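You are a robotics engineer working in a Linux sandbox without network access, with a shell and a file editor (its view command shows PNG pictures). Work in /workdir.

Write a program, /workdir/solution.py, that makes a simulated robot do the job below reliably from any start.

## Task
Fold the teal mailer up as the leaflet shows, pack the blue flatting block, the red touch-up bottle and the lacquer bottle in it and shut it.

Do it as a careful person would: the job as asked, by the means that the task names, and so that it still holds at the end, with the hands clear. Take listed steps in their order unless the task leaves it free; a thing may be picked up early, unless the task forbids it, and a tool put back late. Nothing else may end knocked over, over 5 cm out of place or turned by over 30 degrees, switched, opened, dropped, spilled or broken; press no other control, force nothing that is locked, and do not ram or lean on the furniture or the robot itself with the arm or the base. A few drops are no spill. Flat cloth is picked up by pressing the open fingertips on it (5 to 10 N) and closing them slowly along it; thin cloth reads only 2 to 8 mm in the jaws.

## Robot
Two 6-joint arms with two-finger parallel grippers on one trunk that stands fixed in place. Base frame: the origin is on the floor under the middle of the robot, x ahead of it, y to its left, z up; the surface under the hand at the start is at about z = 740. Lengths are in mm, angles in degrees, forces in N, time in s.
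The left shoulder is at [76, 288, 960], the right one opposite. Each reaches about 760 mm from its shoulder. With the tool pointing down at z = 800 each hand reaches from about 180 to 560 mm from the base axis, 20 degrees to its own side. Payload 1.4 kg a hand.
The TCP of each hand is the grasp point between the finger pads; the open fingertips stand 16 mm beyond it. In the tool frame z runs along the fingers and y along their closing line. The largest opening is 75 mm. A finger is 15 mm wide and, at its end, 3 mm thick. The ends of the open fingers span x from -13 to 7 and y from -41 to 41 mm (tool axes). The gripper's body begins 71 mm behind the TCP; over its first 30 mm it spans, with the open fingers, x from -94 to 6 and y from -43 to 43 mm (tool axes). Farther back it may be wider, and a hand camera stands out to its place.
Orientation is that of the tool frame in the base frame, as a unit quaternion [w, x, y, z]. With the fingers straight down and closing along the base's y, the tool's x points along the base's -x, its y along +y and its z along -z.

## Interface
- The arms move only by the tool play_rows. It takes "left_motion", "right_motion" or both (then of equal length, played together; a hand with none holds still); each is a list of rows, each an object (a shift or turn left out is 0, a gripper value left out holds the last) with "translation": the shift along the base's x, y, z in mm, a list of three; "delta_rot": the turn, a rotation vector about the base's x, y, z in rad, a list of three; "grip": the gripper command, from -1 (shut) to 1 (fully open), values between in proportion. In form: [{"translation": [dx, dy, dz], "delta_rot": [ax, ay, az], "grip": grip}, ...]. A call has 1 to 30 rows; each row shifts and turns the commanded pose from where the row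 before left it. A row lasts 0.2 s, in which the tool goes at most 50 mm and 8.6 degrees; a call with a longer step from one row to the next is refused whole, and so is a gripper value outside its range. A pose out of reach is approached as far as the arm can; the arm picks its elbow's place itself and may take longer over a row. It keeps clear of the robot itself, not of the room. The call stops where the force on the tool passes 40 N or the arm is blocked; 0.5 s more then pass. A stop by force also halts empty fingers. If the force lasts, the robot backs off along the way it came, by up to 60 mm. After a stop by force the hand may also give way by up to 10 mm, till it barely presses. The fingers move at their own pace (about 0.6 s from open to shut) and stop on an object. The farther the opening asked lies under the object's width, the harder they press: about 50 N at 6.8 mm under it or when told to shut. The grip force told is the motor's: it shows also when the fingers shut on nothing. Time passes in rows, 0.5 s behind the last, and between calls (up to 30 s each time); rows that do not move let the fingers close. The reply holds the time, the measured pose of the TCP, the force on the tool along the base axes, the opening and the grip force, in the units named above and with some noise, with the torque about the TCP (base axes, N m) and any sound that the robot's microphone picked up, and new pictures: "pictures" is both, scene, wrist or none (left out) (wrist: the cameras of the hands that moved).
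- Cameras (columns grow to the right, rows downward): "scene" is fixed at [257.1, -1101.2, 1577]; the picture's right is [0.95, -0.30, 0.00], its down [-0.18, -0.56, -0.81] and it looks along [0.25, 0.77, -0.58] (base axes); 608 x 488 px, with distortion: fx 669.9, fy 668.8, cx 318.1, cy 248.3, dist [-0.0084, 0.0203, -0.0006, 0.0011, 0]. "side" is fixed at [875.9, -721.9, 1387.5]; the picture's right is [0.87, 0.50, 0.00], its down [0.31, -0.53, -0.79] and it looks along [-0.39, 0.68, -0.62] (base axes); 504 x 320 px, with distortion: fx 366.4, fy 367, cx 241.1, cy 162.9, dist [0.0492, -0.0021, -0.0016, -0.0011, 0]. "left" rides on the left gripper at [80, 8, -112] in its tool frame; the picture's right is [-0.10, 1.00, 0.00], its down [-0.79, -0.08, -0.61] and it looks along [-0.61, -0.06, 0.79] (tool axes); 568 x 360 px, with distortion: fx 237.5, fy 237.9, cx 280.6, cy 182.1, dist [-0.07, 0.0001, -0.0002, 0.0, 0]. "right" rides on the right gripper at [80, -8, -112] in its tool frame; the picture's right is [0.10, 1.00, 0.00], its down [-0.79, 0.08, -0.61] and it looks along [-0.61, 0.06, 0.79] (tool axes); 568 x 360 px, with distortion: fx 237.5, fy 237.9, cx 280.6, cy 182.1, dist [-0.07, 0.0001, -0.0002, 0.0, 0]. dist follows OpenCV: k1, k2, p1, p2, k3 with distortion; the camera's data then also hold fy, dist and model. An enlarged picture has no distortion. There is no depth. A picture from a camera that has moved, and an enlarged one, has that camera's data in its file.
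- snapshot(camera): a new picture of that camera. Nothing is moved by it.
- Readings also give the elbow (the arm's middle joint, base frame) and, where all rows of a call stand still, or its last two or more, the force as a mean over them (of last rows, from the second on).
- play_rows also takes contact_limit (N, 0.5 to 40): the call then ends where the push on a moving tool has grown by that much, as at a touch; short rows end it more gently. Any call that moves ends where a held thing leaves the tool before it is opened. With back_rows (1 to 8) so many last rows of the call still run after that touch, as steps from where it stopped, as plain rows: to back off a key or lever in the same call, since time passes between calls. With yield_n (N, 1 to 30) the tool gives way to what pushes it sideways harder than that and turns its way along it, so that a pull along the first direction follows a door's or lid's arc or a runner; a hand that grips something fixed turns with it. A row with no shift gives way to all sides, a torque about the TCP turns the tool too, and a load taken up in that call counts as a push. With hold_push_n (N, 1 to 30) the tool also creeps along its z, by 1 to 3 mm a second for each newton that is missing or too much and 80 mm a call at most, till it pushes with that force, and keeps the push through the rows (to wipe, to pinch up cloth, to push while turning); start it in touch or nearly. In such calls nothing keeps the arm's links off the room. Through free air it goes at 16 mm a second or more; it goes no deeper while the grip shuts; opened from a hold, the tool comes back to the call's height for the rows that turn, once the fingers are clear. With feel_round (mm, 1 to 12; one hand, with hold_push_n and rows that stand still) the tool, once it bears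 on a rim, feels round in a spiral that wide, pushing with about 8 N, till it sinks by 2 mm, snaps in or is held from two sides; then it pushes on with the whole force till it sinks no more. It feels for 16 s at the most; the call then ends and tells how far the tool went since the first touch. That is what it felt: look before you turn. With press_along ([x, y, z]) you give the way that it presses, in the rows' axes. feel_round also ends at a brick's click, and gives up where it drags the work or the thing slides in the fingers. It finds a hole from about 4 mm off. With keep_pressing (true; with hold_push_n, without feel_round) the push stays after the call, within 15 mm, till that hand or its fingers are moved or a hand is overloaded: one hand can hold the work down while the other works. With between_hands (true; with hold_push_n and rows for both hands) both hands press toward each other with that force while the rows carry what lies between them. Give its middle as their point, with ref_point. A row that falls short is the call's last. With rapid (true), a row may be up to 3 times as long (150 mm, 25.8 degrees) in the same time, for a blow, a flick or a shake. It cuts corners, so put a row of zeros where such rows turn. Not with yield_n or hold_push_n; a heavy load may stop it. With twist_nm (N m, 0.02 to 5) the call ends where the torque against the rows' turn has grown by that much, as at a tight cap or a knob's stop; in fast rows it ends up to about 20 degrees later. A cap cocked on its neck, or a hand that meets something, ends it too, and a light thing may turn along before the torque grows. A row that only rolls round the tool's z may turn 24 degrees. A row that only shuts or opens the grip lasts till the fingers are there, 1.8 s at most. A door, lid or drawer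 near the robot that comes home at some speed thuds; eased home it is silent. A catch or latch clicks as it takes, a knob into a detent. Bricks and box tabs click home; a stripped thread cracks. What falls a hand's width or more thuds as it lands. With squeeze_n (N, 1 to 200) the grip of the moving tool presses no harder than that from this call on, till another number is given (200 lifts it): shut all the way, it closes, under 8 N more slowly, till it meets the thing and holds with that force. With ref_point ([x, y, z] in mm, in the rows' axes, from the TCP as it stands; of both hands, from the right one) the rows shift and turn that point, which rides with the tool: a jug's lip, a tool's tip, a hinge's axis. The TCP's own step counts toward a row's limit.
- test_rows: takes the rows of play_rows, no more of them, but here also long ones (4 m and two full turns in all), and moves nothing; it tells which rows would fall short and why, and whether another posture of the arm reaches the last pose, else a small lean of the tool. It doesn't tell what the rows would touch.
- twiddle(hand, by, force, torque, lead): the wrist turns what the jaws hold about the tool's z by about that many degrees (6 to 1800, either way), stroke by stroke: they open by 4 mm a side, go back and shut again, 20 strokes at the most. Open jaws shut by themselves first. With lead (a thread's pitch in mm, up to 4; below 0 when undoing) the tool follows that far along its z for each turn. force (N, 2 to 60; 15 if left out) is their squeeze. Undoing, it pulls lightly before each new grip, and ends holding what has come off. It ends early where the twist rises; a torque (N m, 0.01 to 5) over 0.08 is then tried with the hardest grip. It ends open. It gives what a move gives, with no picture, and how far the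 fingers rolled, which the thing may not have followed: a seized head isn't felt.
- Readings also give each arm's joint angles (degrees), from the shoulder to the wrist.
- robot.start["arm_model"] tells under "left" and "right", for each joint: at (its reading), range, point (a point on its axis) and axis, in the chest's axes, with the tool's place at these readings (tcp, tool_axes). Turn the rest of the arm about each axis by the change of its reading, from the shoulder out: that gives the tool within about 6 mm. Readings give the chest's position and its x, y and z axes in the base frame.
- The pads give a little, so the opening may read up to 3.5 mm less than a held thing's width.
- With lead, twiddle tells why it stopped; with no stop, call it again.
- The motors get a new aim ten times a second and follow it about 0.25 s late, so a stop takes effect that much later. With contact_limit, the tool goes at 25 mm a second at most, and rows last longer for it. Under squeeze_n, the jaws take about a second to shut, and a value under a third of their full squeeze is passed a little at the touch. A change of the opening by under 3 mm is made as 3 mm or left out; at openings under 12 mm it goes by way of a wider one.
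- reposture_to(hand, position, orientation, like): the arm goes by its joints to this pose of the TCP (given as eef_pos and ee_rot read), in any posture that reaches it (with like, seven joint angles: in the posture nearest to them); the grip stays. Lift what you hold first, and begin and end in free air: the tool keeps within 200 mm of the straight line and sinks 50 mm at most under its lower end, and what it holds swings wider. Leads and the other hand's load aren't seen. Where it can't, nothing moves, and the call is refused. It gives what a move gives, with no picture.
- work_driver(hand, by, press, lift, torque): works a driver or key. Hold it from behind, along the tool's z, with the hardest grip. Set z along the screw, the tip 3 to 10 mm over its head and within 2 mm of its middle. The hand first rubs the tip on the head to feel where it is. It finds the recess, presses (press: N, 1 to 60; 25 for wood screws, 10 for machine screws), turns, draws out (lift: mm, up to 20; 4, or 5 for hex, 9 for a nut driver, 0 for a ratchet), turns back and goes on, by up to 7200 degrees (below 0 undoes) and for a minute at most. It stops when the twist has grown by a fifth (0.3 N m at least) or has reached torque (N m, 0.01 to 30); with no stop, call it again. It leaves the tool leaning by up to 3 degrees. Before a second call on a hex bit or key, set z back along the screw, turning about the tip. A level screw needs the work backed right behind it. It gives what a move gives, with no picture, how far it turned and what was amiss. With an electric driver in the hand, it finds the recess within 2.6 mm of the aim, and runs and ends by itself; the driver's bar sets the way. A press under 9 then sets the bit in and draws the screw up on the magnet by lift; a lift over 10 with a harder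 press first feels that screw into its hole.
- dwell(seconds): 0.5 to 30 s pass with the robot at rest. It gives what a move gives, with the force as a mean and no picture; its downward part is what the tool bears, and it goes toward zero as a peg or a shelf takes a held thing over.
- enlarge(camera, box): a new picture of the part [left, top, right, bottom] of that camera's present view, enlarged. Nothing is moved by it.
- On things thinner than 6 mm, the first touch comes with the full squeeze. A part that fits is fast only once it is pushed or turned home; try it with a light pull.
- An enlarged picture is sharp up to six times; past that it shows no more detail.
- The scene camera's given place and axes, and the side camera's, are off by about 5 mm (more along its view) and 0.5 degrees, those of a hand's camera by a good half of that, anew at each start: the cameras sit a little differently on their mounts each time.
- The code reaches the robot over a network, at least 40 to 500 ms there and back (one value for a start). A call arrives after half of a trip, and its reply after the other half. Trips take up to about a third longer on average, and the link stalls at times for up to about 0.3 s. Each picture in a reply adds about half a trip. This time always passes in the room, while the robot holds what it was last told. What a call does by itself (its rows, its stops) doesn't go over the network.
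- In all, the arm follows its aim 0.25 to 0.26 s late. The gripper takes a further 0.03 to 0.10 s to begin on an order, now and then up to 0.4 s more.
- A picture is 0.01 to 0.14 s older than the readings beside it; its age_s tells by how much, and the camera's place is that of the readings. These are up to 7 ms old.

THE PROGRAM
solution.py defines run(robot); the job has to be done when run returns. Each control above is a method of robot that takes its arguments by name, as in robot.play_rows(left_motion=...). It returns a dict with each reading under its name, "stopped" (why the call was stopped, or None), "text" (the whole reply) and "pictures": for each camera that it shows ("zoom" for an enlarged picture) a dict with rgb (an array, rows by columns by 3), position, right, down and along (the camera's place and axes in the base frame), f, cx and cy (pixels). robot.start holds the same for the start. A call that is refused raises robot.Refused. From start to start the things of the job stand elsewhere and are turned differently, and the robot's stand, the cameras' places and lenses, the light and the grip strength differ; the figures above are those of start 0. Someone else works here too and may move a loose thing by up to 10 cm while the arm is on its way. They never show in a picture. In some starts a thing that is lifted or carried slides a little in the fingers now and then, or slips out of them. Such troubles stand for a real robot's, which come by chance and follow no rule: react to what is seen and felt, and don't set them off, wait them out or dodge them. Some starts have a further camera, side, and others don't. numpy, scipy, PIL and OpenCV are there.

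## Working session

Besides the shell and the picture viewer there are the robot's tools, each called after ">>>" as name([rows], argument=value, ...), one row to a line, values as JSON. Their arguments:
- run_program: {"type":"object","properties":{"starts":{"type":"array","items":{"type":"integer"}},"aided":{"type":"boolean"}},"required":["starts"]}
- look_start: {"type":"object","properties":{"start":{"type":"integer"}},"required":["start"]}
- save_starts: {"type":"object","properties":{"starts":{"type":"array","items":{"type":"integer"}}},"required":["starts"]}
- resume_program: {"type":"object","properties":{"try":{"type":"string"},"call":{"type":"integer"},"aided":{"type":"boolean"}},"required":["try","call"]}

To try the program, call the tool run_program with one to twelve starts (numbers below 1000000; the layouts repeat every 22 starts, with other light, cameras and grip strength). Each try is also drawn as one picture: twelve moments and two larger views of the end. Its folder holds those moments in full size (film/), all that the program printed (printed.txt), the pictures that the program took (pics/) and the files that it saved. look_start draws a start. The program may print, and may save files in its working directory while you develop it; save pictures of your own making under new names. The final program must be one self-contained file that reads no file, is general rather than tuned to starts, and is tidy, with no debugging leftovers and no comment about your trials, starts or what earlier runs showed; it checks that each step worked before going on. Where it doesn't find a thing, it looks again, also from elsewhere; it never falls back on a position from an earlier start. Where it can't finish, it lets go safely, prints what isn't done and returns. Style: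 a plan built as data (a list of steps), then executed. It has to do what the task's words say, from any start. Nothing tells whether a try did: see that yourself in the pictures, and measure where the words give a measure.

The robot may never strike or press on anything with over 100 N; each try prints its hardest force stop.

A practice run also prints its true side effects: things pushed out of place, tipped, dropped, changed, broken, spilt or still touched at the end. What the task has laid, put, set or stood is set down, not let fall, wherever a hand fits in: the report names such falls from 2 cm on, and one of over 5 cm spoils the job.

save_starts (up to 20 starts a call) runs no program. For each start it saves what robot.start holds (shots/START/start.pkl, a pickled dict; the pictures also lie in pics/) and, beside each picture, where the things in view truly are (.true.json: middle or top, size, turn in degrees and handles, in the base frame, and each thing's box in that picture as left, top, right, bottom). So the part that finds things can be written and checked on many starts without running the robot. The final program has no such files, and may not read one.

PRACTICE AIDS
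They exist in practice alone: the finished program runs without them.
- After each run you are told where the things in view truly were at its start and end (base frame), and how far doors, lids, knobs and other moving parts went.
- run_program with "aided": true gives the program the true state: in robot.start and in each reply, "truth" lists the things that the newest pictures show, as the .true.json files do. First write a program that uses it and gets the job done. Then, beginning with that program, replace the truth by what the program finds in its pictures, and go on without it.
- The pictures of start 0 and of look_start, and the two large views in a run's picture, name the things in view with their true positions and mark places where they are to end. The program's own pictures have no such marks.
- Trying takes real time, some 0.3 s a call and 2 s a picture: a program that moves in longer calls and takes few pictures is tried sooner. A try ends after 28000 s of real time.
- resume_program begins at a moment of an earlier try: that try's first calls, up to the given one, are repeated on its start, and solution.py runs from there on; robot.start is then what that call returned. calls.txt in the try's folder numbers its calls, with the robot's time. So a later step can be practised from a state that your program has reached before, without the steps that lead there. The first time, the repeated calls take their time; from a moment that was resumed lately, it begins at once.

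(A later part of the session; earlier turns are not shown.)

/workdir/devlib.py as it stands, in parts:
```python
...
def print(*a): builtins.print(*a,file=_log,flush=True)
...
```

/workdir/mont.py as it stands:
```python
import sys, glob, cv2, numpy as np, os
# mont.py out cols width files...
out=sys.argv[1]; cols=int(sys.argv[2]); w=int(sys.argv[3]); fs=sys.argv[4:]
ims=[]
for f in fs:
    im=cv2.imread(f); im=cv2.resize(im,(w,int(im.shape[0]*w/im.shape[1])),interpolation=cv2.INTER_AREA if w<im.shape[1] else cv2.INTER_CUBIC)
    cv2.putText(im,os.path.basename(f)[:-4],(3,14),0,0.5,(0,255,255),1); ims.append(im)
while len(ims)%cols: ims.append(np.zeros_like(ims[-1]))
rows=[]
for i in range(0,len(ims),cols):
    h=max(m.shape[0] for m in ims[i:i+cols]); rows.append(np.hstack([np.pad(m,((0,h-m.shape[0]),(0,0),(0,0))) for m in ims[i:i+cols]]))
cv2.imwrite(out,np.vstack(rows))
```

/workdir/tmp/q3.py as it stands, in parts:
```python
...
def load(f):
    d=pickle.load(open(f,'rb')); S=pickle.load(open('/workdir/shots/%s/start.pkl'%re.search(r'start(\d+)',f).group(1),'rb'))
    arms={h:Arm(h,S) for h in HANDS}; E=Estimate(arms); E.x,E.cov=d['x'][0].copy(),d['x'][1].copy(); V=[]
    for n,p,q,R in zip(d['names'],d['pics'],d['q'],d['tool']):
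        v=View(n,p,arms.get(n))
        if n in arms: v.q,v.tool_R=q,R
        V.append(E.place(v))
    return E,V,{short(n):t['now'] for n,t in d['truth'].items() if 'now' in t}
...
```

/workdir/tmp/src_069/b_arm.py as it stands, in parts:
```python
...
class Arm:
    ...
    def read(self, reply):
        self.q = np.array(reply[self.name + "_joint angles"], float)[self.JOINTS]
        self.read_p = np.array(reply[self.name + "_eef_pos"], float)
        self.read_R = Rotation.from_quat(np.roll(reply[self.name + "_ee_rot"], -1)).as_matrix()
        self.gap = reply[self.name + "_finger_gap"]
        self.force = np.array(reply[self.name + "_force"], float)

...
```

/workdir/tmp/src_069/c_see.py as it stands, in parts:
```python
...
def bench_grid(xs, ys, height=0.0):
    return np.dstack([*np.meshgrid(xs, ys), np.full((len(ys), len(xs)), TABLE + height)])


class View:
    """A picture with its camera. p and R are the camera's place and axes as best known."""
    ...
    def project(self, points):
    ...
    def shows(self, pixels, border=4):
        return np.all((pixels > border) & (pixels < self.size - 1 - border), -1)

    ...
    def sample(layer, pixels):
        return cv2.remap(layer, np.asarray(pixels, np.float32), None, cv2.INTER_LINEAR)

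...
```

View /workdir/m.jpg

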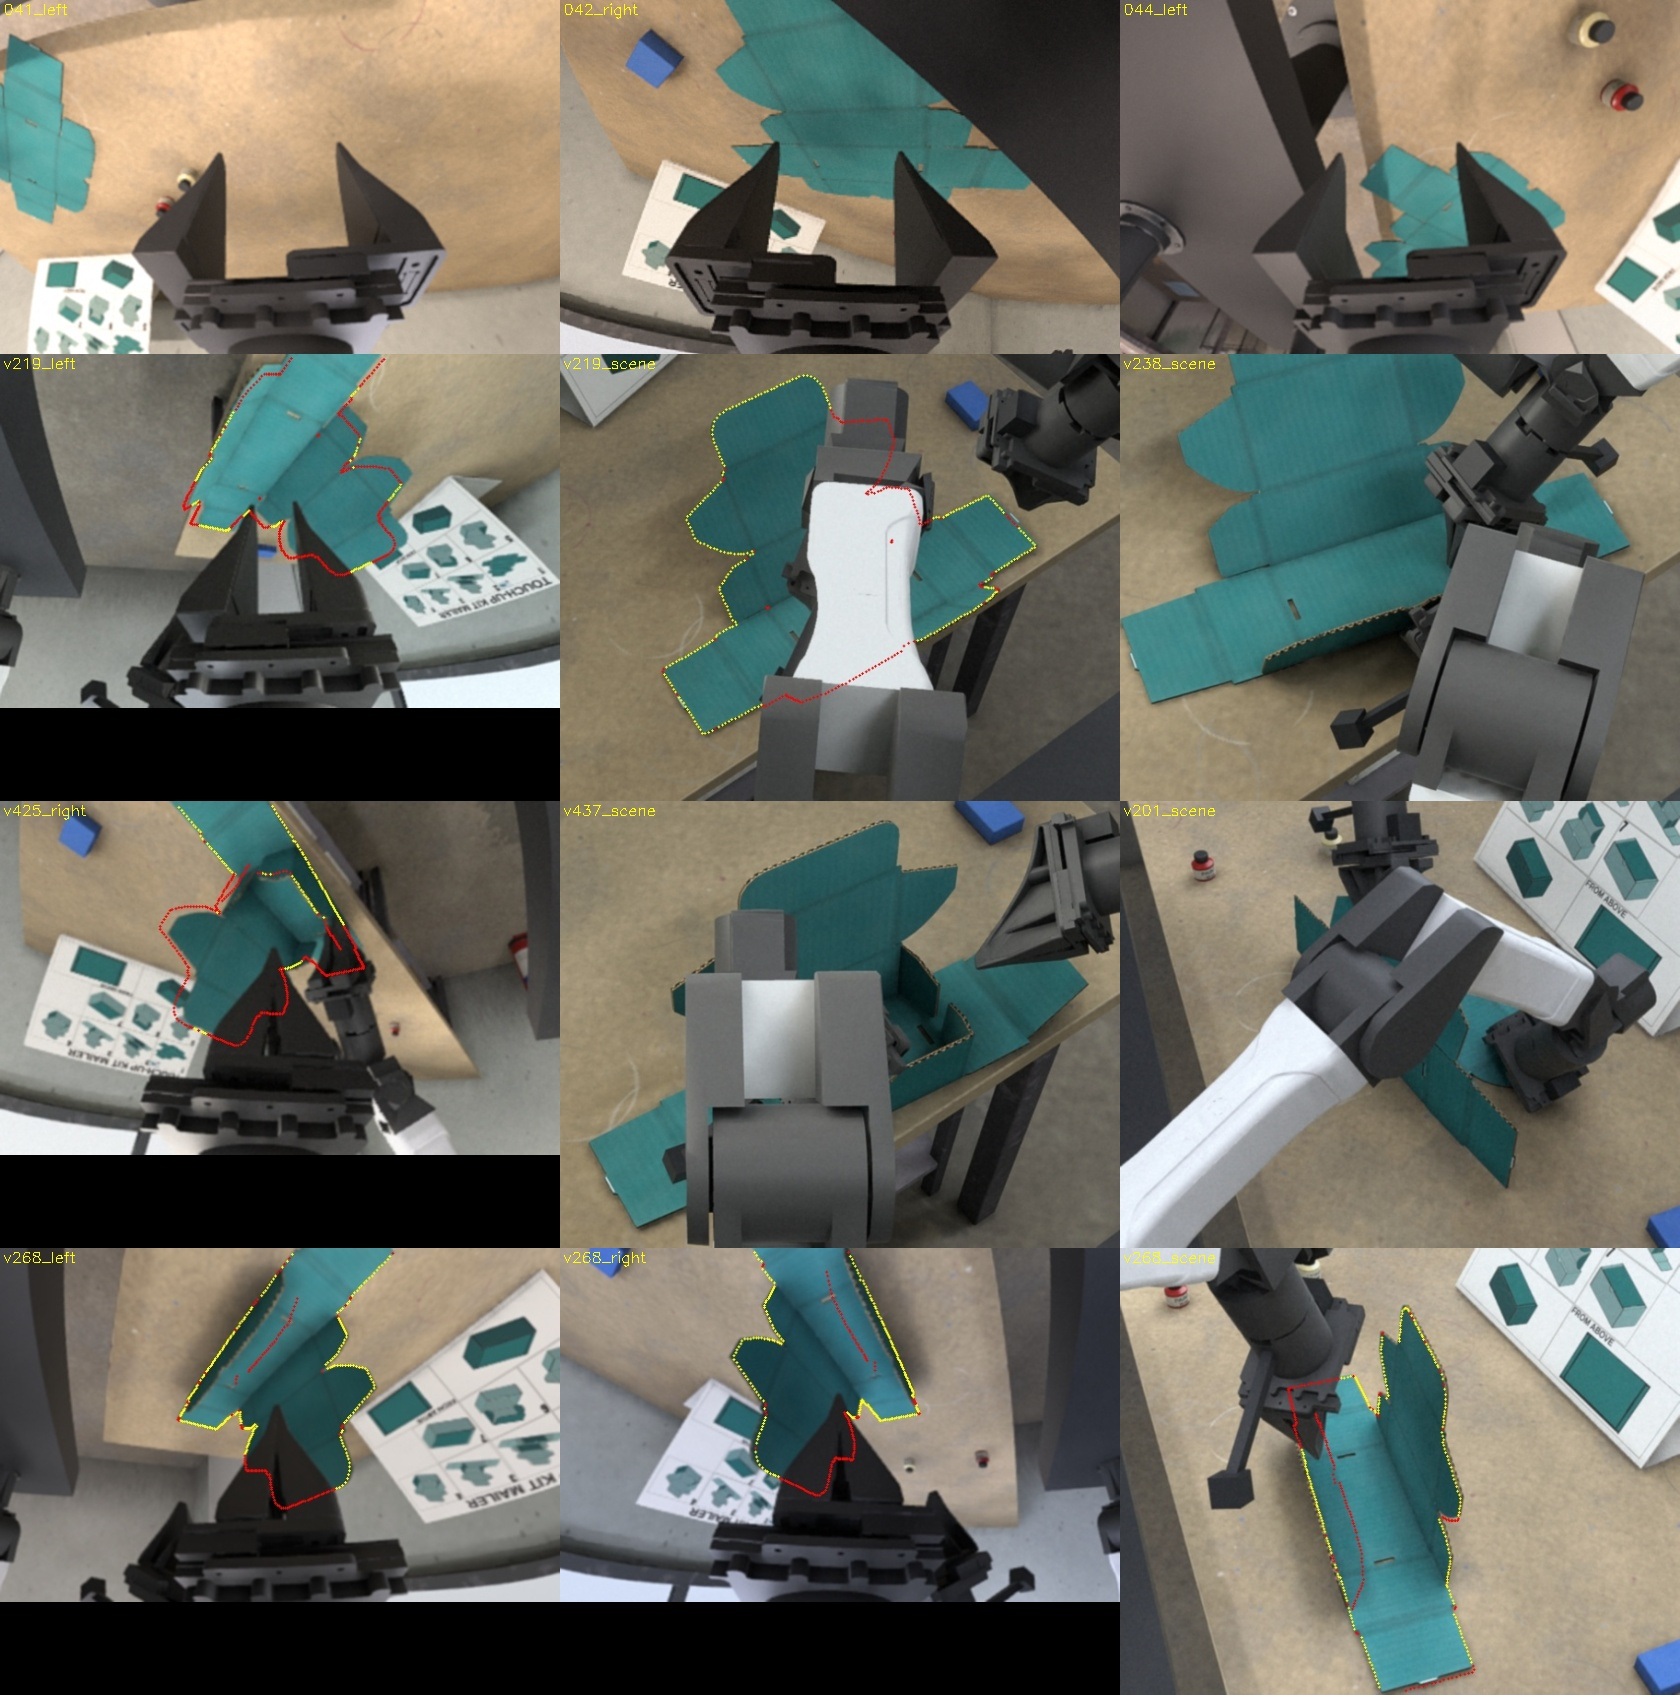

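```bash
cd /workdir; cat src/d_fit.py; sed -n 1,150p src/c_see.py
```

```text
class Estimate:
    """What is known about the arms' errors, the fixed cameras and the mailer, refined with every picture."""
    PART = {"left": slice(0, 18), "right": slice(18, 36), "scene": slice(36, 42), "side": slice(42, 48),
            "left play": slice(48, 54), "right play": slice(54, 60), "mailer": slice(60, 60 + len(Mailer.KEYS))}
    EDGE_NOISE = 2.0

    def __init__(self, arms):
        self.arms = arms
        self.x = np.zeros(self.PART["mailer"].stop)
        fixed = vec(6, 6, 6, 0.5, 0.5, 0.5)
        self.cov = np.diag(np.r_[Arm.ERROR_SPREAD, Arm.ERROR_SPREAD, fixed, fixed, np.zeros(len(self.x) - 48)] ** 2)
        self.doubt = self.cov[:48, :48].copy()
        self.random = np.random.default_rng(0)

    @property
    def mailer(self):
        return Mailer(self.x[self.PART["mailer"]])

    def index(self, key):
        return self.PART["mailer"].start + Mailer.KEYS.index(key)

    def spread(self, key):
        return np.sqrt(self.cov[self.index(key), self.index(key)])

    def forget(self, indices, spread):
        self.cov[indices, :] = self.cov[:, indices] = 0
        self.cov[indices, indices] = np.square(spread)

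    def expect(self, key, value=None, spread=0.0):
        """Take a new guess for one of the mailer's values."""
        if value is not None:
            self.x[self.index(key)] = value
        self.forget([self.index(key)], spread)

    def suppose(self, guesses):
        """guesses {key: (value, spread)}"""
        for key, (value, spread) in guesses.items():
            self.expect(key, value, spread)

    def loosen(self, keys, spread):
        for key in keys:
            self.cov[self.index(key), self.index(key)] += spread ** 2

    def trust_cameras(self):
        """Hold the arms' and cameras' errors fixed, so that a poor fit cannot spoil them."""
        self.doubt = self.cov[:48, :48].copy()
        self.forget(np.arange(48), 0)

    def doubt_cameras(self):
        self.cov[:48, :48] = self.doubt

    def place(self, view, x=None):
        x = self.x if x is None else x
        error = x[self.PART[view.name]]
        if view.arm:
            R, t = view.arm.drift(view.q, error, x[self.PART[view.name + " play"]])
            view.p = R @ (view.given_p + view.tool_R @ error[12:15]) + t
            view.R = R @ rot(view.tool_R @ np.radians(error[15:])) @ view.given_R
        else:
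            view.p, view.R = view.given_p + error[:3], rot(np.radians(error[3:])) @ view.given_R
        return view

    def camera_motion(self, view):
        """How the camera shifts and turns with each value."""
        motion = np.zeros((6, len(self.x)))
        self.place(view)
        p, R = view.p, view.R
        for part in [view.name] + [view.name + " play"] * bool(view.arm):
            for i in range(self.PART[part].start, self.PART[part].stop):
                if self.cov[i, i] > 0:
                    self.place(view, self.x + 0.1 * np.eye(len(self.x))[i])
                    motion[:, i] = np.r_[view.p - p, rotvec(view.R @ R.T)] / 0.1
        self.place(view)
        return motion

    def slopes(self, view, motion, mailer, frames, P, normal, panel):
        """How each edge point moves along its normal in the picture with each value."""
        pixel = view.project(P)
        G = np.stack([((view.project(P + 0.1 * axis) - pixel) * normal).sum(1) / 0.1 for axis in np.eye(3)], 1)
        J = -np.hstack([G, np.cross(P - view.p, G)]) @ motion
        columns = [G, np.radians(np.cross(P - mailer.p, G))]
        for k, name in enumerate(CREASES):
            (R, p), (_, point, axis, _) = frames[name], PANELS[name]
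            columns.append((np.radians((np.cross(R @ axis, P - p - R @ point) * G).sum(1)) * HANGS_ON[panel, k])[:, None])
        J[:, self.PART["mailer"]] = np.hstack(columns)
        return J

    def root(self):
        values, vectors = np.linalg.eigh(self.cov)
        return vectors[:, values > 1e-9] * np.sqrt(values[values > 1e-9])

    def search(self, views, motions, root, tries):
        """A rough fit by the areas of teal, for when the guess may be far off."""
        places = [(view.p, view.R) for view in views]

        def score(z):
            change = root @ z
            frames, total = Mailer((self.x + change)[self.PART["mailer"]]).frames(), 0.0
            for view, motion, (p, R) in zip(views, motions, places):
                twist = motion @ change
                view.p, view.R = p + twist[:3], rot(twist[3:]) @ R
                total += view.overlap(frames)
            return total - 0.5 * z @ z

        best = np.zeros(root.shape[1])
        for width in (1.2, 0.8, 0.5, 0.35, 0.25, 0.15, 0.1):
            guesses = np.vstack([best, best + width * self.random.standard_normal((tries, len(best)))])
            top = guesses[np.argsort([-score(z) for z in guesses])[:5]]
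            best = max([top[0], top.mean(0)], key=score)
        return best

    def fit(self, views, tries=0):
        """Bring the estimate into line with these pictures. Gives the share of expected edges found in each."""
        for hand in HANDS:
            self.x[self.PART[hand + " play"]] = 0
            self.forget(np.arange(len(self.x))[self.PART[hand + " play"]], Arm.PLAY_SPREAD)
        motions = [self.camera_motion(view) for view in views]
        root, x0 = self.root(), self.x.copy()
        z = self.search(views, motions, root, tries) if tries else np.zeros(root.shape[1])
        for width in np.array([1, 0.7, 0.45, 0.3, 0.2, 0.1, 0.05, 0]) * (1.0 if tries else 2.5):
            self.x = x0 + root @ z
            mailer = self.mailer
            frames, rows, misses, reaches, shares = mailer.frames(), [], [], [], []
            for view, motion in zip(views, motions):
                edges = expected_edges(frames, self.place(view))
                J = self.slopes(view, motion, mailer, frames, edges["P"], edges["normal"], edges["panel"]) @ root
                reach = np.clip(width * np.linalg.norm(J, axis=1), 0, 32) + 3
                miss, found = find_edges(view, edges, reach)
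                rows.append(J[found]), misses.append(miss[found]), reaches.append(reach[found])
                shares.append(found.sum() / (len(found) + 1))
            J, miss, reach = np.vstack(rows), np.concatenate(misses), np.concatenate(reaches)
            step = np.zeros(len(z))
            for soft in (1, 0.5, 0.35, 0.35):
                weight = 1 / (1 + ((miss - J @ step) / (soft * reach)) ** 2) ** 2 / (self.EDGE_NOISE * reach / 3) ** 2
                information = np.eye(len(z)) + J.T @ (J * weight[:, None])
                step = np.linalg.solve(information, J.T @ (weight * miss) - z)
            z = z + step
        self.x, self.cov = x0 + root @ z, root @ np.linalg.solve(information, root.T)
        self.share_errors()
        for view in views:
            self.place(view)
        return shares

    def agreement(self, views, changes):
        """How well the pictures would show the mailer with some of its values changed."""
        state = self.mailer.state
        for key, value in changes.items():
            state[Mailer.KEYS.index(key)] = value
        frames, total = Mailer(state).frames(), 0.0
        for view in views:
            miss, found = find_edges(view, expected_edges(frames, view), 4)
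            total += (found * (2.2 - (miss / 3) ** 2) - 0.7).sum() + 0.3 * view.overlap(frames)
        return total

    def fit_any(self, views, tries):
        """Fit, and also try other guesses: the mailer may have been moved, and a crease in doubt may be at any angle."""
        doubtful = [crease for crease in CREASES if self.spread(crease) >= 6]
        guess = self.x.copy(), self.cov.copy()
        shares = self.fit(views, tries)

        def try_also(changes, tries):
            nonlocal guess, shares
            score, x, cov = self.agreement(views, {}), self.x, self.cov
            self.x, self.cov = guess[0].copy(), guess[1].copy()
            self.suppose(changes)
            new_guess = self.x.copy(), self.cov.copy()
            new_shares = self.fit(views, tries)
            if self.agreement(views, {}) > score + 10:
                guess, shares = new_guess, new_shares
            else:
                self.x, self.cov = x, cov
                self.share_errors()
                for view in views:
                    self.place(view)

        if max(shares) < 0.42:
            try_also({"x": (None, 50), "y": (None, 50), "yaw": (None, 25)}, 150)
        for crease in doubtful:
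            angle = max(range(-4, 116, 4), key=lambda angle: self.agreement(views, {crease: angle}))
            if abs(angle - self.mailer[crease]) > 5:
                try_also({crease: (angle, 5)}, tries)
        return shares

    def fit_fingertips(self, view):
        """The fingertips in a hand's own picture tell how its camera sits on the mount."""
        points = view.arm.read_p + np.array([[5.7, s * (view.gap / 2 + 2), 16] for s in (-1, 1)]) @ view.tool_R.T
        mount = np.arange(12, 18) + self.PART[view.name].start

        def pixels(error):
            view.p = view.given_p + view.tool_R @ error[:3]
            view.R = rot(view.tool_R @ np.radians(error[3:])) @ view.given_R
            return view.project(points)

        expected = pixels(self.x[mount])
        seen = [find_fingertip(view, pixel) for pixel in expected]
        if all(pixel is not None for pixel in seen):
            J = np.zeros((4, len(self.x)))
            J[:, mount] = np.column_stack([(pixels(self.x[mount] + 0.1 * e) - expected).ravel() / 0.1 for e in np.eye(6)])
            miss, noise = (seen - expected).ravel(), J @ self.cov @ J.T + 1.5 ** 2 * np.eye(4)
            if miss @ np.linalg.solve(noise, miss) < 20:
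                gain = self.cov @ J.T @ np.linalg.inv(noise)
                self.x, self.cov = self.x + gain @ miss, self.cov - gain @ J @ self.cov
        self.share_errors()

    def share_errors(self):
        for hand in HANDS:
            self.arms[hand].error = self.x[self.PART[hand]].copy()


# ---------------------------------------------------------------- pictures

def ramp(values, zero, one):
    return np.clip((values - zero) / (one - zero), 0, 1)


def bench_grid(xs, ys, height=0.0):
    return np.dstack([*np.meshgrid(xs, ys), np.full((len(ys), len(xs)), TABLE + height)])


class View:
    """A picture with its camera. p and R are the camera's place and axes as best known."""

    def __init__(self, name, picture, arm=None):
        self.name, self.arm = name, arm
        self.image = cv2.GaussianBlur(np.asarray(picture["rgb"], np.float32), (0, 0), 0.7)
        self.given_p = self.p = np.array(picture["position"], float)
        axes = np.column_stack([picture["right"], picture["down"], picture["along"]])
        self.given_R = self.R = Rotation.from_matrix(axes).as_matrix()
        self.f = vec(picture["f"], picture.get("fy", picture["f"]))
        self.centre = vec(picture["cx"], picture["cy"])
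        self.dist = np.zeros(5) if picture.get("dist") is None else np.array(picture["dist"], float)
        self.size = vec(*self.image.shape[1::-1])
        if arm:
            self.q, self.tool_R, self.gap = arm.q, arm.read_R, arm.gap
        r, g, b = np.moveaxis(self.image, 2, 0)
        self.green = np.ascontiguousarray(g)
        self.teal = (np.minimum(g, b) - r - np.maximum(0, b - 1.15 * g)) / (r + g + b + 60)
        self.colours = self.sort_colours()
        self.label = (self.teal > 0.06).astype(np.float32) - self.colours["bench"]
        self.coarse = None

    def sort_colours(self):
        """For each colour a layer from 0 to 1. The bench's own colour tells the picture's brightness and cast."""
        pixels = self.project(bench_grid(np.arange(330, 700, 8), np.arange(-400, 400, 8)))
        seen = self.sample(self.image, pixels)[self.shows(pixels)]
        seen = seen[seen[:, 0] >= 0.95 * seen[:, 1:].max(1)]
        warmth = seen[:, 0] - seen[:, 2]
        bench = np.median(seen[warmth >= np.percentile(warmth, 40)], 0) if len(seen) > 20 else vec(150, 130, 105)
        r, g, b = np.moveaxis(np.log((self.image + 8) / (bench + 8)).astype(np.float32), 2, 0)
        plain = ramp(self.teal, 0.07, 0.04)
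        black = self.specks(ramp(r, -0.05, -0.4) * ramp(b - r, 0.05, 0.22) * ramp(b - g, 0.55, 0.4) * plain)
        glint = ramp(b - r, 0.15, 0.3) * plain * cv2.dilate(black, np.ones((15, 15)))
        return {"bench": ramp(r - b, -0.22, -0.12) * ramp(r - g, 0.35, 0.2) * ramp(g, -1.1, -0.8) * plain,
                "blue": ramp(b - g, 0.25, 0.5) * ramp(b - r, 0.55, 0.85) * plain,
                "red": ramp(r - g, 0.2, 0.6),
                "cream": ramp(g - r, 0.0, 0.07) * ramp(g, -0.25, 0.15) * ramp(b - g, 0.3, 0.18) * plain,
                "black": np.maximum(black, 0.8 * glint)}

    def specks(self, layer, largest=60):
        """A layer without its lines and without the patches that are larger than so many mm on the bench."""
        solid = cv2.morphologyEx((layer > 0.3).astype(np.uint8), cv2.MORPH_OPEN, np.ones((3, 3)))
        _, patches, boxes, middles = cv2.connectedComponentsWithStats(solid)
        depth = (TABLE + 25 - self.p[2]) / np.minimum(self.rays(middles)[:, 2], -0.05)
        small = boxes[:, 2:4].max(1) * depth / self.f[0] < largest
        return layer * cv2.dilate((small[patches] & (patches > 0)).astype(np.uint8), np.ones((3, 3)))

    def project(self, points):
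        d = (np.asarray(points, float) - self.p) @ self.R
        x, y = np.moveaxis(d[..., :2] / np.maximum(d[..., 2:], 1e-3), -1, 0)
        k, r2 = self.dist, np.minimum(x * x + y * y, 3.3)
        radial = 1 + k[0] * r2 + k[1] * r2 ** 2 + k[4] * r2 ** 3
        bent = np.stack([x * radial + 2 * k[2] * x * y + k[3] * (r2 + 2 * x * x),
                         y * radial + k[2] * (r2 + 2 * y * y) + 2 * k[3] * x * y], -1)
        return np.where(((d[..., 2] > 15) & (r2 < 3.2))[..., None], self.centre + self.f * bent, -1e4)

    def rays(self, pixels):
        K = np.array([[self.f[0], 0, self.centre[0]], [0, self.f[1], self.centre[1]], [0, 0, 1]])
        flat = cv2.undistortPoints(np.asarray(pixels, float).reshape(-1, 1, 2), K, self.dist)[:, 0]
        return np.c_[flat, np.ones(len(flat))] @ self.R.T

    def shows(self, pixels, border=4):
        return np.all((pixels > border) & (pixels < self.size - 1 - border), -1)

    @staticmethod
    def sample(layer, pixels):
        return cv2.remap(layer, np.asarray(pixels, np.float32), None, cv2.INTER_LINEAR)

    def at(self, layer, points):
        """A layer's values where these points are seen; zero outside the picture."""
        return self.sample(layer, self.project(points))

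    def overlap(self, frames, shrink=4):
        """How much of a mailer with these panel frames would fall on teal, less what would fall on the bench."""
        size = (self.size / shrink).astype(int)
        if self.coarse is None:
            grid = np.stack(np.meshgrid(np.arange(size[0]), np.arange(size[1])), -1) * shrink
            straight = np.dstack([(grid - self.centre) / self.f, np.ones(size[::-1])])
            self.coarse = self.sample(cv2.blur(self.label, (shrink, shrink)),
                                      self.project(self.p + 100 * straight @ self.R.T))
        mask = np.zeros(size[::-1], np.uint8)
        for name, (R, p) in frames.items():
            d = (PANELS[name][3] @ R[:, :2].T + p + R[:, 2] * CARD / 2 - self.p) @ self.R
            if d[:, 2].max() > 20:
                pixels = (self.centre + self.f * d[:, :2] / np.maximum(d[:, 2:], 10)) / shrink
                cv2.fillPoly(mask, [np.round(pixels * 8).astype(np.int32)], 1, cv2.LINE_8, 3)
        return float((self.coarse * mask).sum())


def crossings(frames, eye, points):
    """For each ray from the eye and each panel: how far along it meets the panel (1: at its point)."""
    found = np.full((len(points), len(NAMES)), np.inf)
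    for index, name in enumerate(NAMES):
        R, p = frames[name]
        origin, rays = (eye - p) @ R, (points - eye) @ R
        for face in (0, CARD):
            t = (face - origin[2]) / (rays[:, 2] + 1e-9)
            met = (t > 0) & inside(PANELS[name][3], origin[:2] + t[:, None] * rays[:, :2])
            found[met, index] = np.minimum(found[met, index], t[met])
    return found


def expected_edges(frames, view):
    """The points where the picture should show the end of a teal face, against the room or against a cut edge."""
    R = np.array([frames[name][0] for name in NAMES])[RIM_PANEL]
    normal, out = R[:, :, 2], np.einsum("nij,nj->ni", R[:, :, :2], RIM_OUT)
    P = np.einsum("nij,nj->ni", R[:, :, :2], RIM_POINT) + np.array([frames[name][1] for name in NAMES])[RIM_PANEL]
    facing = ((view.p - P) * normal).sum(1) / np.linalg.norm(view.p - P, axis=1)
    P = P + normal * (facing[:, None] > 0) * CARD
    k = np.flatnonzero(view.shows(view.project(P)) & (np.abs(facing) > 0.15))
    P, out, along, panel = P[k], out[k], np.cross(normal[k], out[k]), RIM_PANEL[k]
    distance = np.linalg.norm(P - view.p, axis=1)
    ray = (P - view.p) / distance[:, None]
    across = np.cross(ray, along)
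    across *= (np.sign((across * out).sum(1)) / np.linalg.norm(across, axis=1))[:, None]
    before = crossings(frames, view.p, P - out)
    before[np.arange(len(k)), panel] = np.inf
    cut = np.where(RIM_CREASE[k], 0, CARD * np.maximum(0, -(out * ray).sum(1)))
    beyond = crossings(frames, view.p, P + across * (cut + 1.2)[:, None]).min(1, initial=np.inf)
    free = np.isinf(beyond)
    use = (before.min(1, initial=np.inf) > 1 - 2 / distance) & (free | (cut * view.f[0] / distance > 1.2) & (beyond > 1))
    pixels = view.project(P)
    n = (view.project(P + along) - pixels)[:, ::-1] * [1, -1]
    n *= (np.sign(((view.project(P + across) - pixels) * n).sum(1)) / (np.linalg.norm(n, axis=1) + 1e-9))[:, None]
    return {"P": P[use], "pixel": pixels[use], "normal": n[use], "panel": panel[use], "free": free[use]}


def find_edges(view, edges, reach):
    """How far from each expected point, along its normal, the picture has such an edge, and whether it has one."""
    if not len(edges["P"]):
        return np.zeros(0), np.zeros(0, bool)
    reach = np.broadcast_to(reach, len(edges["P"]))[:, None]
    s = np.arange(-np.ceil(reach.max()) - 2, np.ceil(reach.max()) + 2.1, 0.5)
    n = edges["normal"][:, None]
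    line = edges["pixel"][:, None] + n * s[:, None]
    beside = [line + n[..., ::-1] * [shift, -shift] for shift in (-2, 0, 2)]
    teal = np.array([view.sample(view.teal, points) for points in beside])
    green = np.array([view.sample(view.green, points) for points in beside])
    fades = (teal[..., :-6] - teal[..., 6:]).min(0)
    darkens = 0.25 * ((green[..., :-6] - green[..., 6:]) / (green[..., :-6] + 20)).min(0)
```

```bash
cd /workdir; W=200 ./sh 071_start5 "== step 0" 48; grep -hE "^(left|right) \[" runs/071_*/log.txt | cut -c1-110
```

```text
== step 0 find the blank and the things to pack call 0
-- find_blank [] 0
blank [485. 25. 312.] 0.81 T[481, 27] y-48
-- calibrate [] 5
left [0.63 0.78 0.70 0.75 0.74] [464.9 31.8 312.3] T[481, 27] y-48
right [0.66 0.68 0.62 0.63 0.64] [477. 48.4 314.8] T[481, 27] y-48
-- find_bench_edge [] 34
edge 352 0.15 344 4.5 1.97 [[349 0.45] [323 0.22] [344 0.27]]
-- find_things [] 40
spot blue right 0.73 [ 449.8 -343.3 750. ] 58 True T[435, -362, 750] y55
spot red left 0.62 [379.6 298.6 760. ] 0.00 True T[398, 280, 760] y-3
spot cream left 0.44 [474.9 332.9 760. ] 0.00 True T[496, 310, 760] y-118
spot cream left 0.47 [479.4 333.6 760. ] 0.00 True T[496, 310, 760] y-118
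spot cream left 0.17 [401.8 306.6 756. ] -135 False T[496, 310, 760] y-118
spot cream left 0.69 [476.7 333.9 760. ] 0.00 True T[496, 310, 760] y-118
== step 1 turn the blank to face the robot call 52
-- clear_bench [] 52
spot cream left 0.63 [477.2 333.3 760. ] 0.00 True T[496, 310, 760] y-118
gap 30.6 [480.8 333.6 752.1] 4.6 24 14.0
parked [489.5 439.8 760.9]
spot cream left 0.52 [489.1 439.1 760. ] 0.00 True T[513, 414, 760] y-105
spot red left 0.76 [380.6 298.4 760. ] 0.00 True T[398, 280, 760] y-3
gap 30.8 [383. 298.6 752.3] -0.29 24 14.0
parked [450.6 540.1 760.7]
spot red left 0.66 [450. 540.9 760. ] 0.00 True T[482, 516, 760] y29
spot blue right 0.80 [ 447. -339.7 750. ] 58 True T[435, -362, 750] y55
gap 37.5 [ 448.2 -336.5 747.6] 58 24 12.4
parked [ 584.6 -320.7 751.4]
spot blue right 0.88 [ 587.8 -321. 750. ] -2 True T[572, -344, 750] y-5
-- turn_blank [] 97
stroke left [-153.5 168. 0. ] [488.2 275.7 740. ] [629.5 153.3 740. ] [499.6 -19.1 -75.9]
look 107 [0.94 0.57 0.11] [498.6 11.4 292.9]  | true [501, -9] y-70
stroke left [-153.5 168. 0. ] [593.7 218.1 740. ] [647.6 136.4 740. ] [501.3 -22.3 -81.6]
look 117 [0.26 0.44 0.58] [508.1 -16. 281.5]  | true [509, -23] y-78
-- calibrate [] 117
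left [0.72 0.80 0.74 0.77] [508.1 0. 284.5] T[509, -23] y-78
right [0.66 0.70 0.69 0.64] [507.1 -0.8 284.3] T[509, -23] y-78
-- find_bench_edge [] 136
edge 347 0.19 341 4.8 2.2 [[349 0.52] [327 0.35] [342 0.31]]
-- clear_bench [] 142
left [0.74 0.66 0.64 0.64] [ 483.3 -141.2 345.6] T[500, -141, 741] y-15.0 t0
right [0.64 0.65 0.70 0.70 0.78] [ 488.8 -135.7 346. ] T[500, -141, 741] y-15.0 t0
left [0.60 0.66 0.77 0.70 0.72] [418. 3.6 270.6] T[432, -2, 742] y-91.0 t0
right [0.63 0.72 0.79 0.71 0.74] [419.6 5.1 270.8] T[432, -2, 742] y-91.0 t0
left [0.49 0.57 0.60 0.60 0.61] [455.7 -81.4 49.2] T[462, -78, 741] y50.0 t0
right [0.64 0.71 0.65 0.56 0.66] [469.8 -68. 51.2] T[462, -78, 741] y50.0 t0
left [0.46 0.53 0.65 0.61 0.58] [395.7 16.4 -76.9] T[390, 8, 742] y-79.0 t0
right [0.52 0.63 0.72 0.68 0.64] [396.1 16.5 -76.9] T[390, 8, 742] y-79.0 t0
left [0.71 0.71 0.80 0.74 0.73] [454.8 66.2 279.3] T[458, 70, 741] y-79.0 t0
right [0.65 0.77 0.72 0.70] [451.9 59.9 278.8] T[458, 70, 741] y-79.0 t0
left [0.67 0.73 0.81 0.72 0.75] [467.1 -0. 275.4] T[475, 11, 742] y-83.0 t0
right [0.61 0.77 0.77 0.75 0.70] [469.1 1.8 275.9] T[475, 11, 742] y-83.0 t0
left [0.72 0.75 0.70 0.65 0.69] [559.7 99.7 107.1] T[546, 104, 741] y108.0 t0
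right [0.71 0.75 0.70 0.72] [557.6 94.8 106.7] T[546, 104, 741] y108.0 t0
left [0.66 0.72 0.75 0.70 0.73] [365.9 37. 260.2] T[356, 42, 742] y-99.0 t0
right [0.59 0.71 0.79 0.77 0.73] [366. 37.2 260.3] T[356, 42, 742] y-99.0 t0
left [0.38 0.32 0.29 0.26] [ 382.6 -153.9 139.5] T[379, -161, 741] y139.0 t0
right [0.31 0.30 0.31 0.26 0.25] [ 379. -157.4 139.4] T[379, -161, 741] y139.0 t0
left [0.30 0.27 0.34 0.31 0.27] [369.2 -3.8 260.3] T[366, -8, 742] y-100.0 t0
right [0.25 0.26 0.37 0.28 0.33] [367.8 -4.2 259.8] T[366, -8, 742] y-100.0 t0
left [0.63 0.78 0.70 0.75 0.74] [464.9 31.8 312.3] T[481, 27, 741] y-48.0 t0
right [0.66 0.68 0.62 0.63 0.64] [477. 48.4 314.8] T[481, 27, 741] y-48.0 t0
left [0.72 0.80 0.74 0.77] [508.1 0. 284.5] T[509, -23, 742] y-78.0 t0
right [0.66 0.70 0.69 0.64] [507.1 -0.8 284.3] T[509, -23, 742] y-78.0 t0
left [0.65 0.79 0.76 0.74] [ 395.9 -196.9 270. ] T[404, -195, 741] y-90.0 t0
right [0.65 0.76 0.75 0.69 0.68] [ 406.2 -189.3 270.9] T[404, -195, 741] y-90.0 t0
left [0.60 0.70 0.78 0.71 0.73] [413.6 -43.4 268.6] T[415, -49, 742] y-93.0 t0
right [0.63 0.69 0.77 0.68 0.67] [415. -42.3 268.8] T[415, -49, 742] y-93.0 t0
left [0.58 0.66 0.71 0.65] [ 466.4 -103.6 287.3] T[473, -108, 741] y-73.0 t0
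right [0.59 0.70 0.70 0.69 0.63] [474.5 -96.9 288.4] T[473, -108, 741] y-73.0 t0
left [0.57 0.59 0.71 0.62 0.66] [412.7 -34.9 267.4] T[412, -44, 741] y-94.0 t0
right [0.59 0.63 0.73 0.69 0.70] [413.8 -34.5 267.7] T[412, -44, 741] y-94.0 t0
```

```bash
cd /workdir; sed -n 150,165p src/c_see.py; python mont.py m.jpg 2 850 runs/071_start18/v161_left.jpg runs/071_start18/v161_right.jpg runs/071_start18/v161_scene.jpg runs/071_start18/pics/012_left.png && echo ok; ls shots | wc -l; python - <<'E'
import json,glob
for d in sorted(glob.glob('/workdir/shots/*'),key=lambda s:int(s.split('/')[-1]))[:24]:
    f=glob.glob(d+'/pics/*scene.true.json')
    if f:
        t=json.load(open(f[0])); t=t if isinstance(t,list) else t.get('things',t)
        print(d.split('/')[-1],[x.get('size') for x in t if isinstance(x,dict) and x['name']=='teal mailer'],end='; ')
E
```

```text
    darkens = 0.25 * ((green[..., :-6] - green[..., 6:]) / (green[..., :-6] + 20)).min(0)
    valid = (teal[1, :, :-6] > 0.08) & view.shows(line[:, 3:-3], 3)
    score, s = np.where(edges["free"][:, None], fades, np.maximum(fades, darkens)) * valid, s[3:-3]
    peak = (score >= np.roll(score, 1, 1)) & (score > np.roll(score, -1, 1)) & (score > 0.05) & (np.abs(s) <= reach)
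    peak &= np.roll(valid, 1, 1) & np.roll(valid, -1, 1)
    j = np.argmax(peak * (np.minimum(score, 0.15) + 0.05) / (1 + (s / (0.6 * reach)) ** 2), 1).clip(1, len(s) - 2)
    a, b, c = (score[np.arange(len(j)), j + k] for k in (-1, 0, 1))
    return s[j] + 0.25 * np.clip((a - c) / np.minimum(a - 2 * b + c, -1e-6), -1, 1), peak[np.arange(len(j)), j]


def find_fingertip(view, near):
    """The pixel of the dark fingertip that points up the picture near a pixel, or None."""
    x, y = np.round(near).astype(int)
    patch = cv2.resize(view.image[y - 14:y + 16, x - 14:x + 15].max(2), None, fx=4, fy=4, interpolation=cv2.INTER_CUBIC)
    dark, light = np.percentile(patch[-24:], 12), np.median(patch[:12])
    if light < 1.6 * dark or patch[:12].min() < 0.7 * light:
ok
28
0 [[171.0, 98.0, 3.0]]; 1 [[171.0, 98.0, 3.0]]; 2 [[171.0, 98.0, 3.0]]; 3 [[171.0, 98.0, 3.0]]; 4 [[171.0, 98.0, 3.0]]; 5 [[171.0, 98.0, 3.0]]; 6 [[171.0, 98.0, 3.0]]; 7 [[171.0, 98.0, 3.0]]; 8 [[171.0, 98.0, 3.0]]; 9 [[171.0, 98.0, 3.0]]; 10 [[171.0, 98.0, 3.0]]; 11 [[171.0, 98.0, 3.0]]; 12 [[171.0, 98.0, 3.0]]; 13 [[171.0, 98.0, 3.0]]; 14 [[171.0, 98.0, 3.0]]; 15 [[171.0, 98.0, 3.0]]; 16 [[171.0, 98.0, 3.0]]; 17 [[171.0, 98.0, 3.0]]; 18 [[171.0, 98.0, 3.0]]; 19 [[171.0, 98.0, 3.0]]; 20 [[171.0, 98.0, 3.0]]; 21 [[171.0, 98.0, 3.0]]; 22 [[171.0, 98.0, 3.0]]; 40 [[171.0, 98.0, 3.0]]; 
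```

View /workdir/m.jpg

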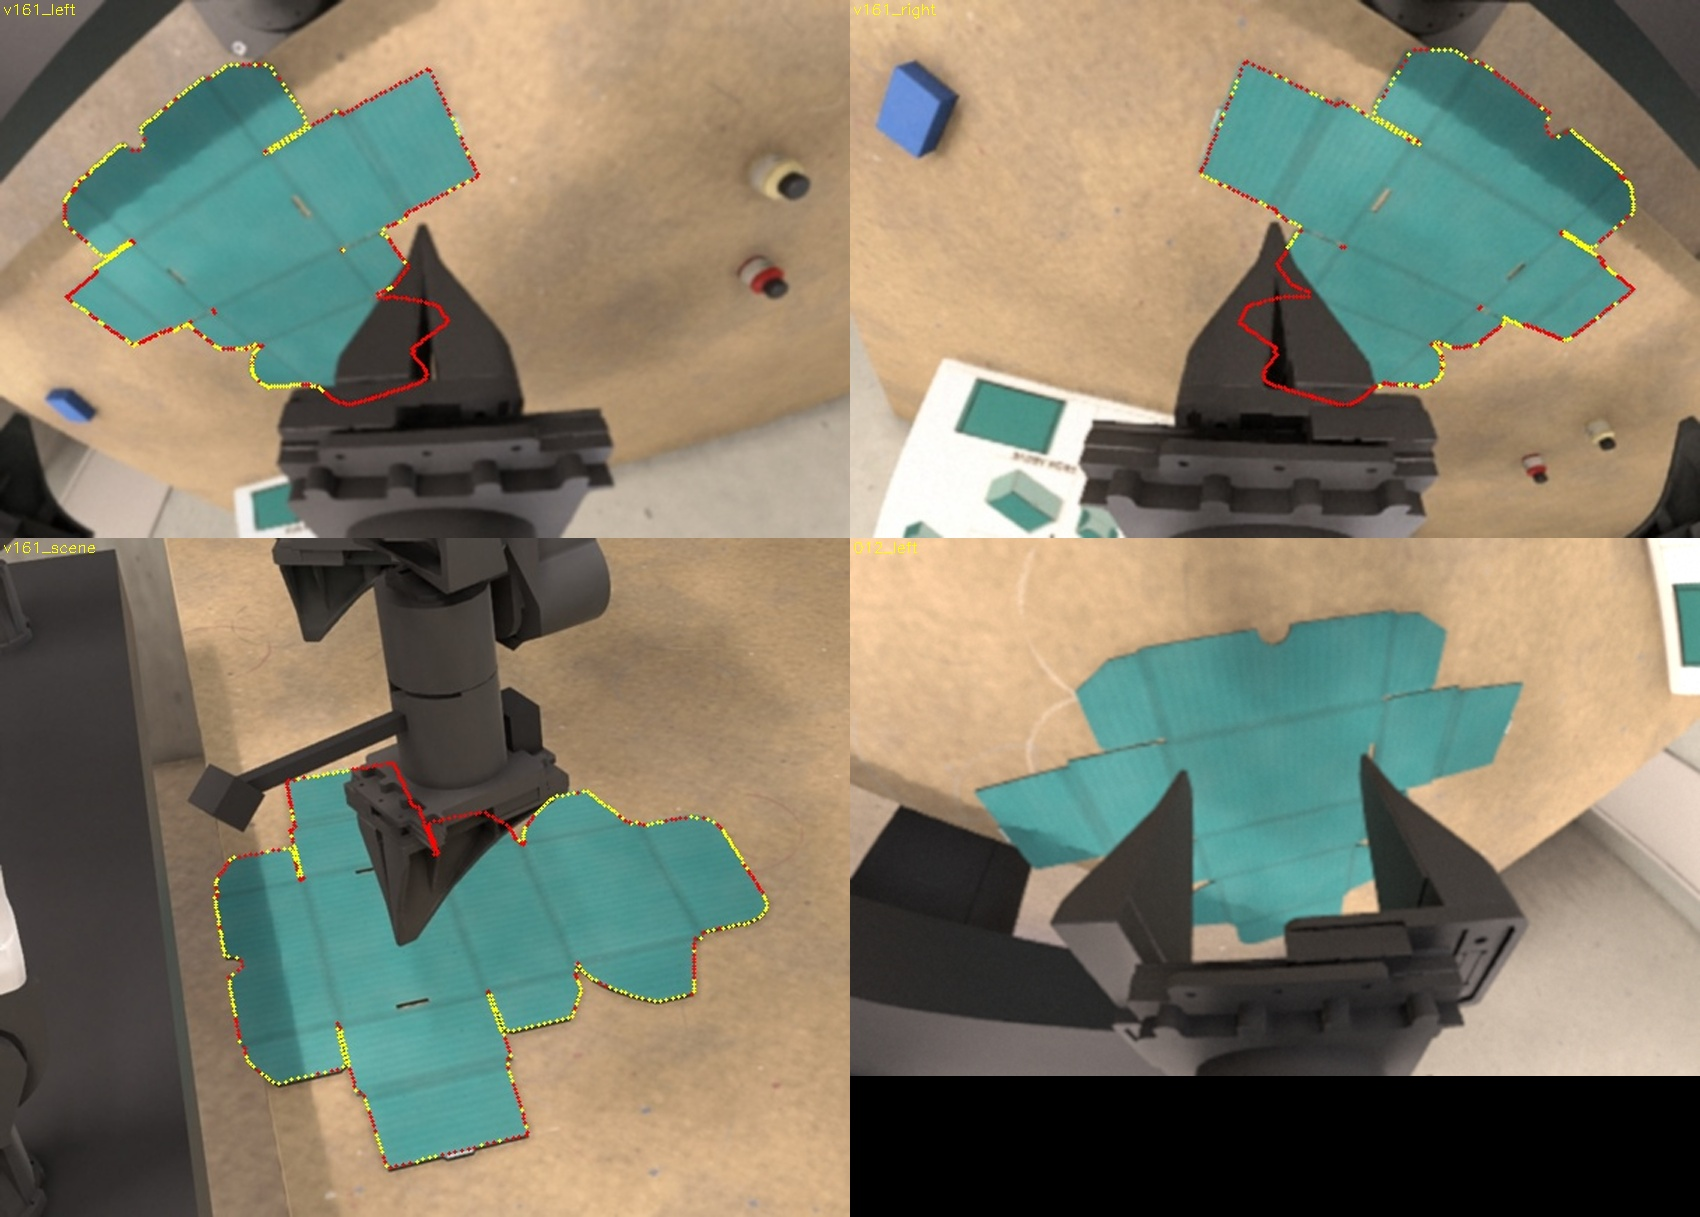

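```bash
cd /workdir; ls shots | tr '\n' ' '; cat > tmp/t1.py <<'E'
import pickle,glob,sys,os
import numpy as np
src=''.join(open(f'/workdir/src/{f}.py').read() for f in ('a_geo','b_arm','c_see','d_fit'))
exec(src)
def note(*a): pass
for d in sorted(glob.glob('/workdir/shots/*'),key=lambda s:int(s.split('/')[-1])):
    st=pickle.load(open(d+'/start.pkl','rb')); out=d.split('/')[-1].rjust(5)
    for n in ('scene','left','right'):
        v=View(n,st['pictures'][n])
        pixels = v.project(bench_grid(np.arange(330, 700, 8), np.arange(-400, 400, 8)))
        seen = v.sample(v.image, pixels)[v.shows(pixels)]
        seen = seen[seen[:, 0] >= 0.95 * seen[:, 1:].max(1)]
        warmth = seen[:, 0] - seen[:, 2]
        bench = np.median(seen[warmth >= np.percentile(warmth, 40)], 0)
        m=cv2.erode((v.teal>0.03).astype(np.uint8),np.ones((5,5)))>0
        b=v.colours['bench']>0.8
        out+=' | %3d %3d %3d'%tuple(bench)+(' t%.2f %.2f'%tuple(np.percentile(v.teal[m],[15,50])) if m.sum()>200 else ' t---- ----')+' b%.2f'%np.median(v.teal[b])
    print(out)
E
python tmp/t1.py
```

```text
0 1 10 11 12 13 14 15 16 17 18 19 2 20 21 22 3 4 40 41 44 5 6 63 7 8 85 9     0 | 157 140 113 t0.15 0.17 b-0.09 | 179 157 129 t0.15 0.16 b-0.10 | 175 157 126 t0.16 0.17 b-0.09
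    1 | 194 175 146 t0.16 0.17 b-0.08 | 178 160 134 t0.16 0.17 b-0.08 | 195 175 146 t0.16 0.17 b-0.07
    2 | 189 166 138 t0.14 0.16 b-0.09 | 209 184 158 t0.15 0.16 b-0.08 | 180 162 137 t0.16 0.17 b-0.08
    3 | 152 137 106 t0.15 0.17 b-0.09 | 140 130 103 t0.17 0.18 b-0.06 | 155 140 112 t0.16 0.17 b-0.08
    4 | 144 127  98 t0.15 0.16 b-0.11 | 148 131 102 t0.15 0.16 b-0.10 | 159 137 107 t0.15 0.16 b-0.11
    5 | 150 138 114 t0.16 0.17 b-0.08 | 163 152 126 t0.16 0.17 b-0.07 | 172 153 125 t0.15 0.16 b-0.09
    6 | 122 106  86 t0.14 0.16 b-0.10 | 158 143 120 t0.16 0.17 b-0.08 | 156 138 112 t0.16 0.17 b-0.09
    7 | 174 157 135 t0.08 0.17 b-0.07 | 212 190 162 t0.16 0.17 b-0.08 | 168 147 124 t0.15 0.16 b-0.08
    8 | 179 150 117 t0.13 0.15 b-0.12 | 178 158 127 t0.16 0.17 b-0.09 | 176 155 123 t0.15 0.16 b-0.10
    9 | 216 185 151 t0.15 0.16 b-0.10 | 195 171 142 t0.15 0.16 b-0.09 | 206 178 150 t0.15 0.16 b-0.10
   10 | 139 122  97 t0.15 0.16 b-0.10 | 168 151 126 t0.16 0.17 b-0.08 | 168 157 132 t0.17 0.18 b-0.07
   11 | 154 137 110 t0.15 0.17 b-0.09 | 138 126 106 t0.16 0.17 b-0.08 | 134 117  93 t0.16 0.17 b-0.10
   12 | 173 149 120 t0.14 0.16 b-0.10 | 165 144 117 t0.15 0.16 b-0.10 | 190 167 135 t0.15 0.16 b-0.10
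   13 | 188 170 144 t0.15 0.17 b-0.07 | 199 176 146 t0.16 0.17 b-0.09 | 192 173 139 t0.16 0.17 b-0.10
   14 | 161 140 109 t0.15 0.16 b-0.11 | 178 169 141 t0.17 0.18 b-0.07 | 170 154 129 t0.16 0.17 b-0.07
   15 | 177 146 116 t0.14 0.15 b-0.12 | 161 137 111 t0.15 0.16 b-0.10 | 155 139 117 t0.16 0.17 b-0.07
   16 | 221 193 155 t0.14 0.15 b-0.11 | 201 172 135 t0.14 0.15 b-0.12 | 222 193 155 t0.15 0.16 b-0.10
   17 | 160 148 124 t0.16 0.17 b-0.07 | 199 176 148 t0.16 0.17 b-0.09 | 234 216 198 t0.16 0.17 b-0.05
   18 | 165 137 103 t0.13 0.14 b-0.13 | 203 170 132 t0.07 0.13 b-0.13 | 182 152 116 t0.13 0.14 b-0.13
   19 | 227 181 138 t0.12 0.13 b-0.14 | 194 167 132 t0.14 0.15 b-0.11 | 180 162 129 t0.16 0.17 b-0.09
   20 | 165 147 122 t0.15 0.17 b-0.08 | 233 209 175 t0.15 0.17 b-0.09 | 211 189 161 t0.16 0.17 b-0.08
   21 | 177 146 114 t0.13 0.14 b-0.12 | 178 157 126 t0.16 0.17 b-0.10 | 171 149 122 t0.15 0.16 b-0.09
   22 | 191 162 132 t0.15 0.16 b-0.11 | 179 163 134 t0.16 0.17 b-0.08 | 158 140 114 t0.16 0.17 b-0.08
   40 | 147 129 102 t0.15 0.17 b-0.10 | 186 157 124 t0.14 0.15 b-0.12 | 157 140 114 t0.16 0.17 b-0.09
   41 | 176 154 127 t0.15 0.16 b-0.09 | 244 214 182 t0.16 0.16 b-0.08 | 174 153 128 t0.15 0.16 b-0.08
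   44 | 137 117  92 t0.14 0.15 b-0.10 | 180 148 116 t0.14 0.15 b-0.12 | 162 137 107 t0.14 0.15 b-0.11
   63 | 167 141 111 t0.14 0.15 b-0.12 | 181 161 129 t0.16 0.17 b-0.10 | 179 152 119 t0.14 0.15 b-0.12
   85 | 152 140 119 t0.14 0.17 b-0.07 | 145 131 109 t0.16 0.17 b-0.08 | 174 156 133 t0.16 0.17 b-0.08
```

```bash
cd /workdir; ls tmp/*.py | tr '\n' ' '; grep -l "k[0-9*]*.pkl" tmp/*.py *.py; ls runs/071*/k*.pkl | wc -l; cat ed.py
```

```text
tmp/c1.py tmp/c2.py tmp/c3.py tmp/cal.py tmp/cal2.py tmp/cal3.py tmp/crops.py tmp/d1.py tmp/d2.py tmp/e1.py tmp/edges.py tmp/g_walls_hook.py tmp/leaf.py tmp/outl.py tmp/p1.py tmp/p2.py tmp/p3.py tmp/q.py tmp/q1.py tmp/q2.py tmp/q3.py tmp/q4.py tmp/q5.py tmp/sol_keep.py tmp/t.py tmp/t1.py tmp/t2.py tmp/tips.py tmp/zone.py 161
def sub(f,a,b,n=1):
    f='/workdir/src/'+f; s=open(f).read(); assert a in s,(f,a[:60]); open(f,'w').write(s.replace(a,b) if n==0 else s.replace(a,b,n))
def fn(f,name,new):
    """replace a top-level function"""
    import re
    f='/workdir/src/'+f; s=open(f).read()
    m=re.search(r'^def %s\(.*?(?=^\S|\Z)'%name,s,re.S|re.M) if 0 else None
    L=s.split('\n'); i=next(k for k,l in enumerate(L) if l.startswith('def %s('%name))
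    j=next((k for k in range(i+1,len(L)) if L[k] and not L[k][0].isspace()),len(L))
    open(f,'w').write('\n'.join(L[:i]+(new.strip('\n').split('\n')+['',''] if new.strip() else [])+L[j:]))
```

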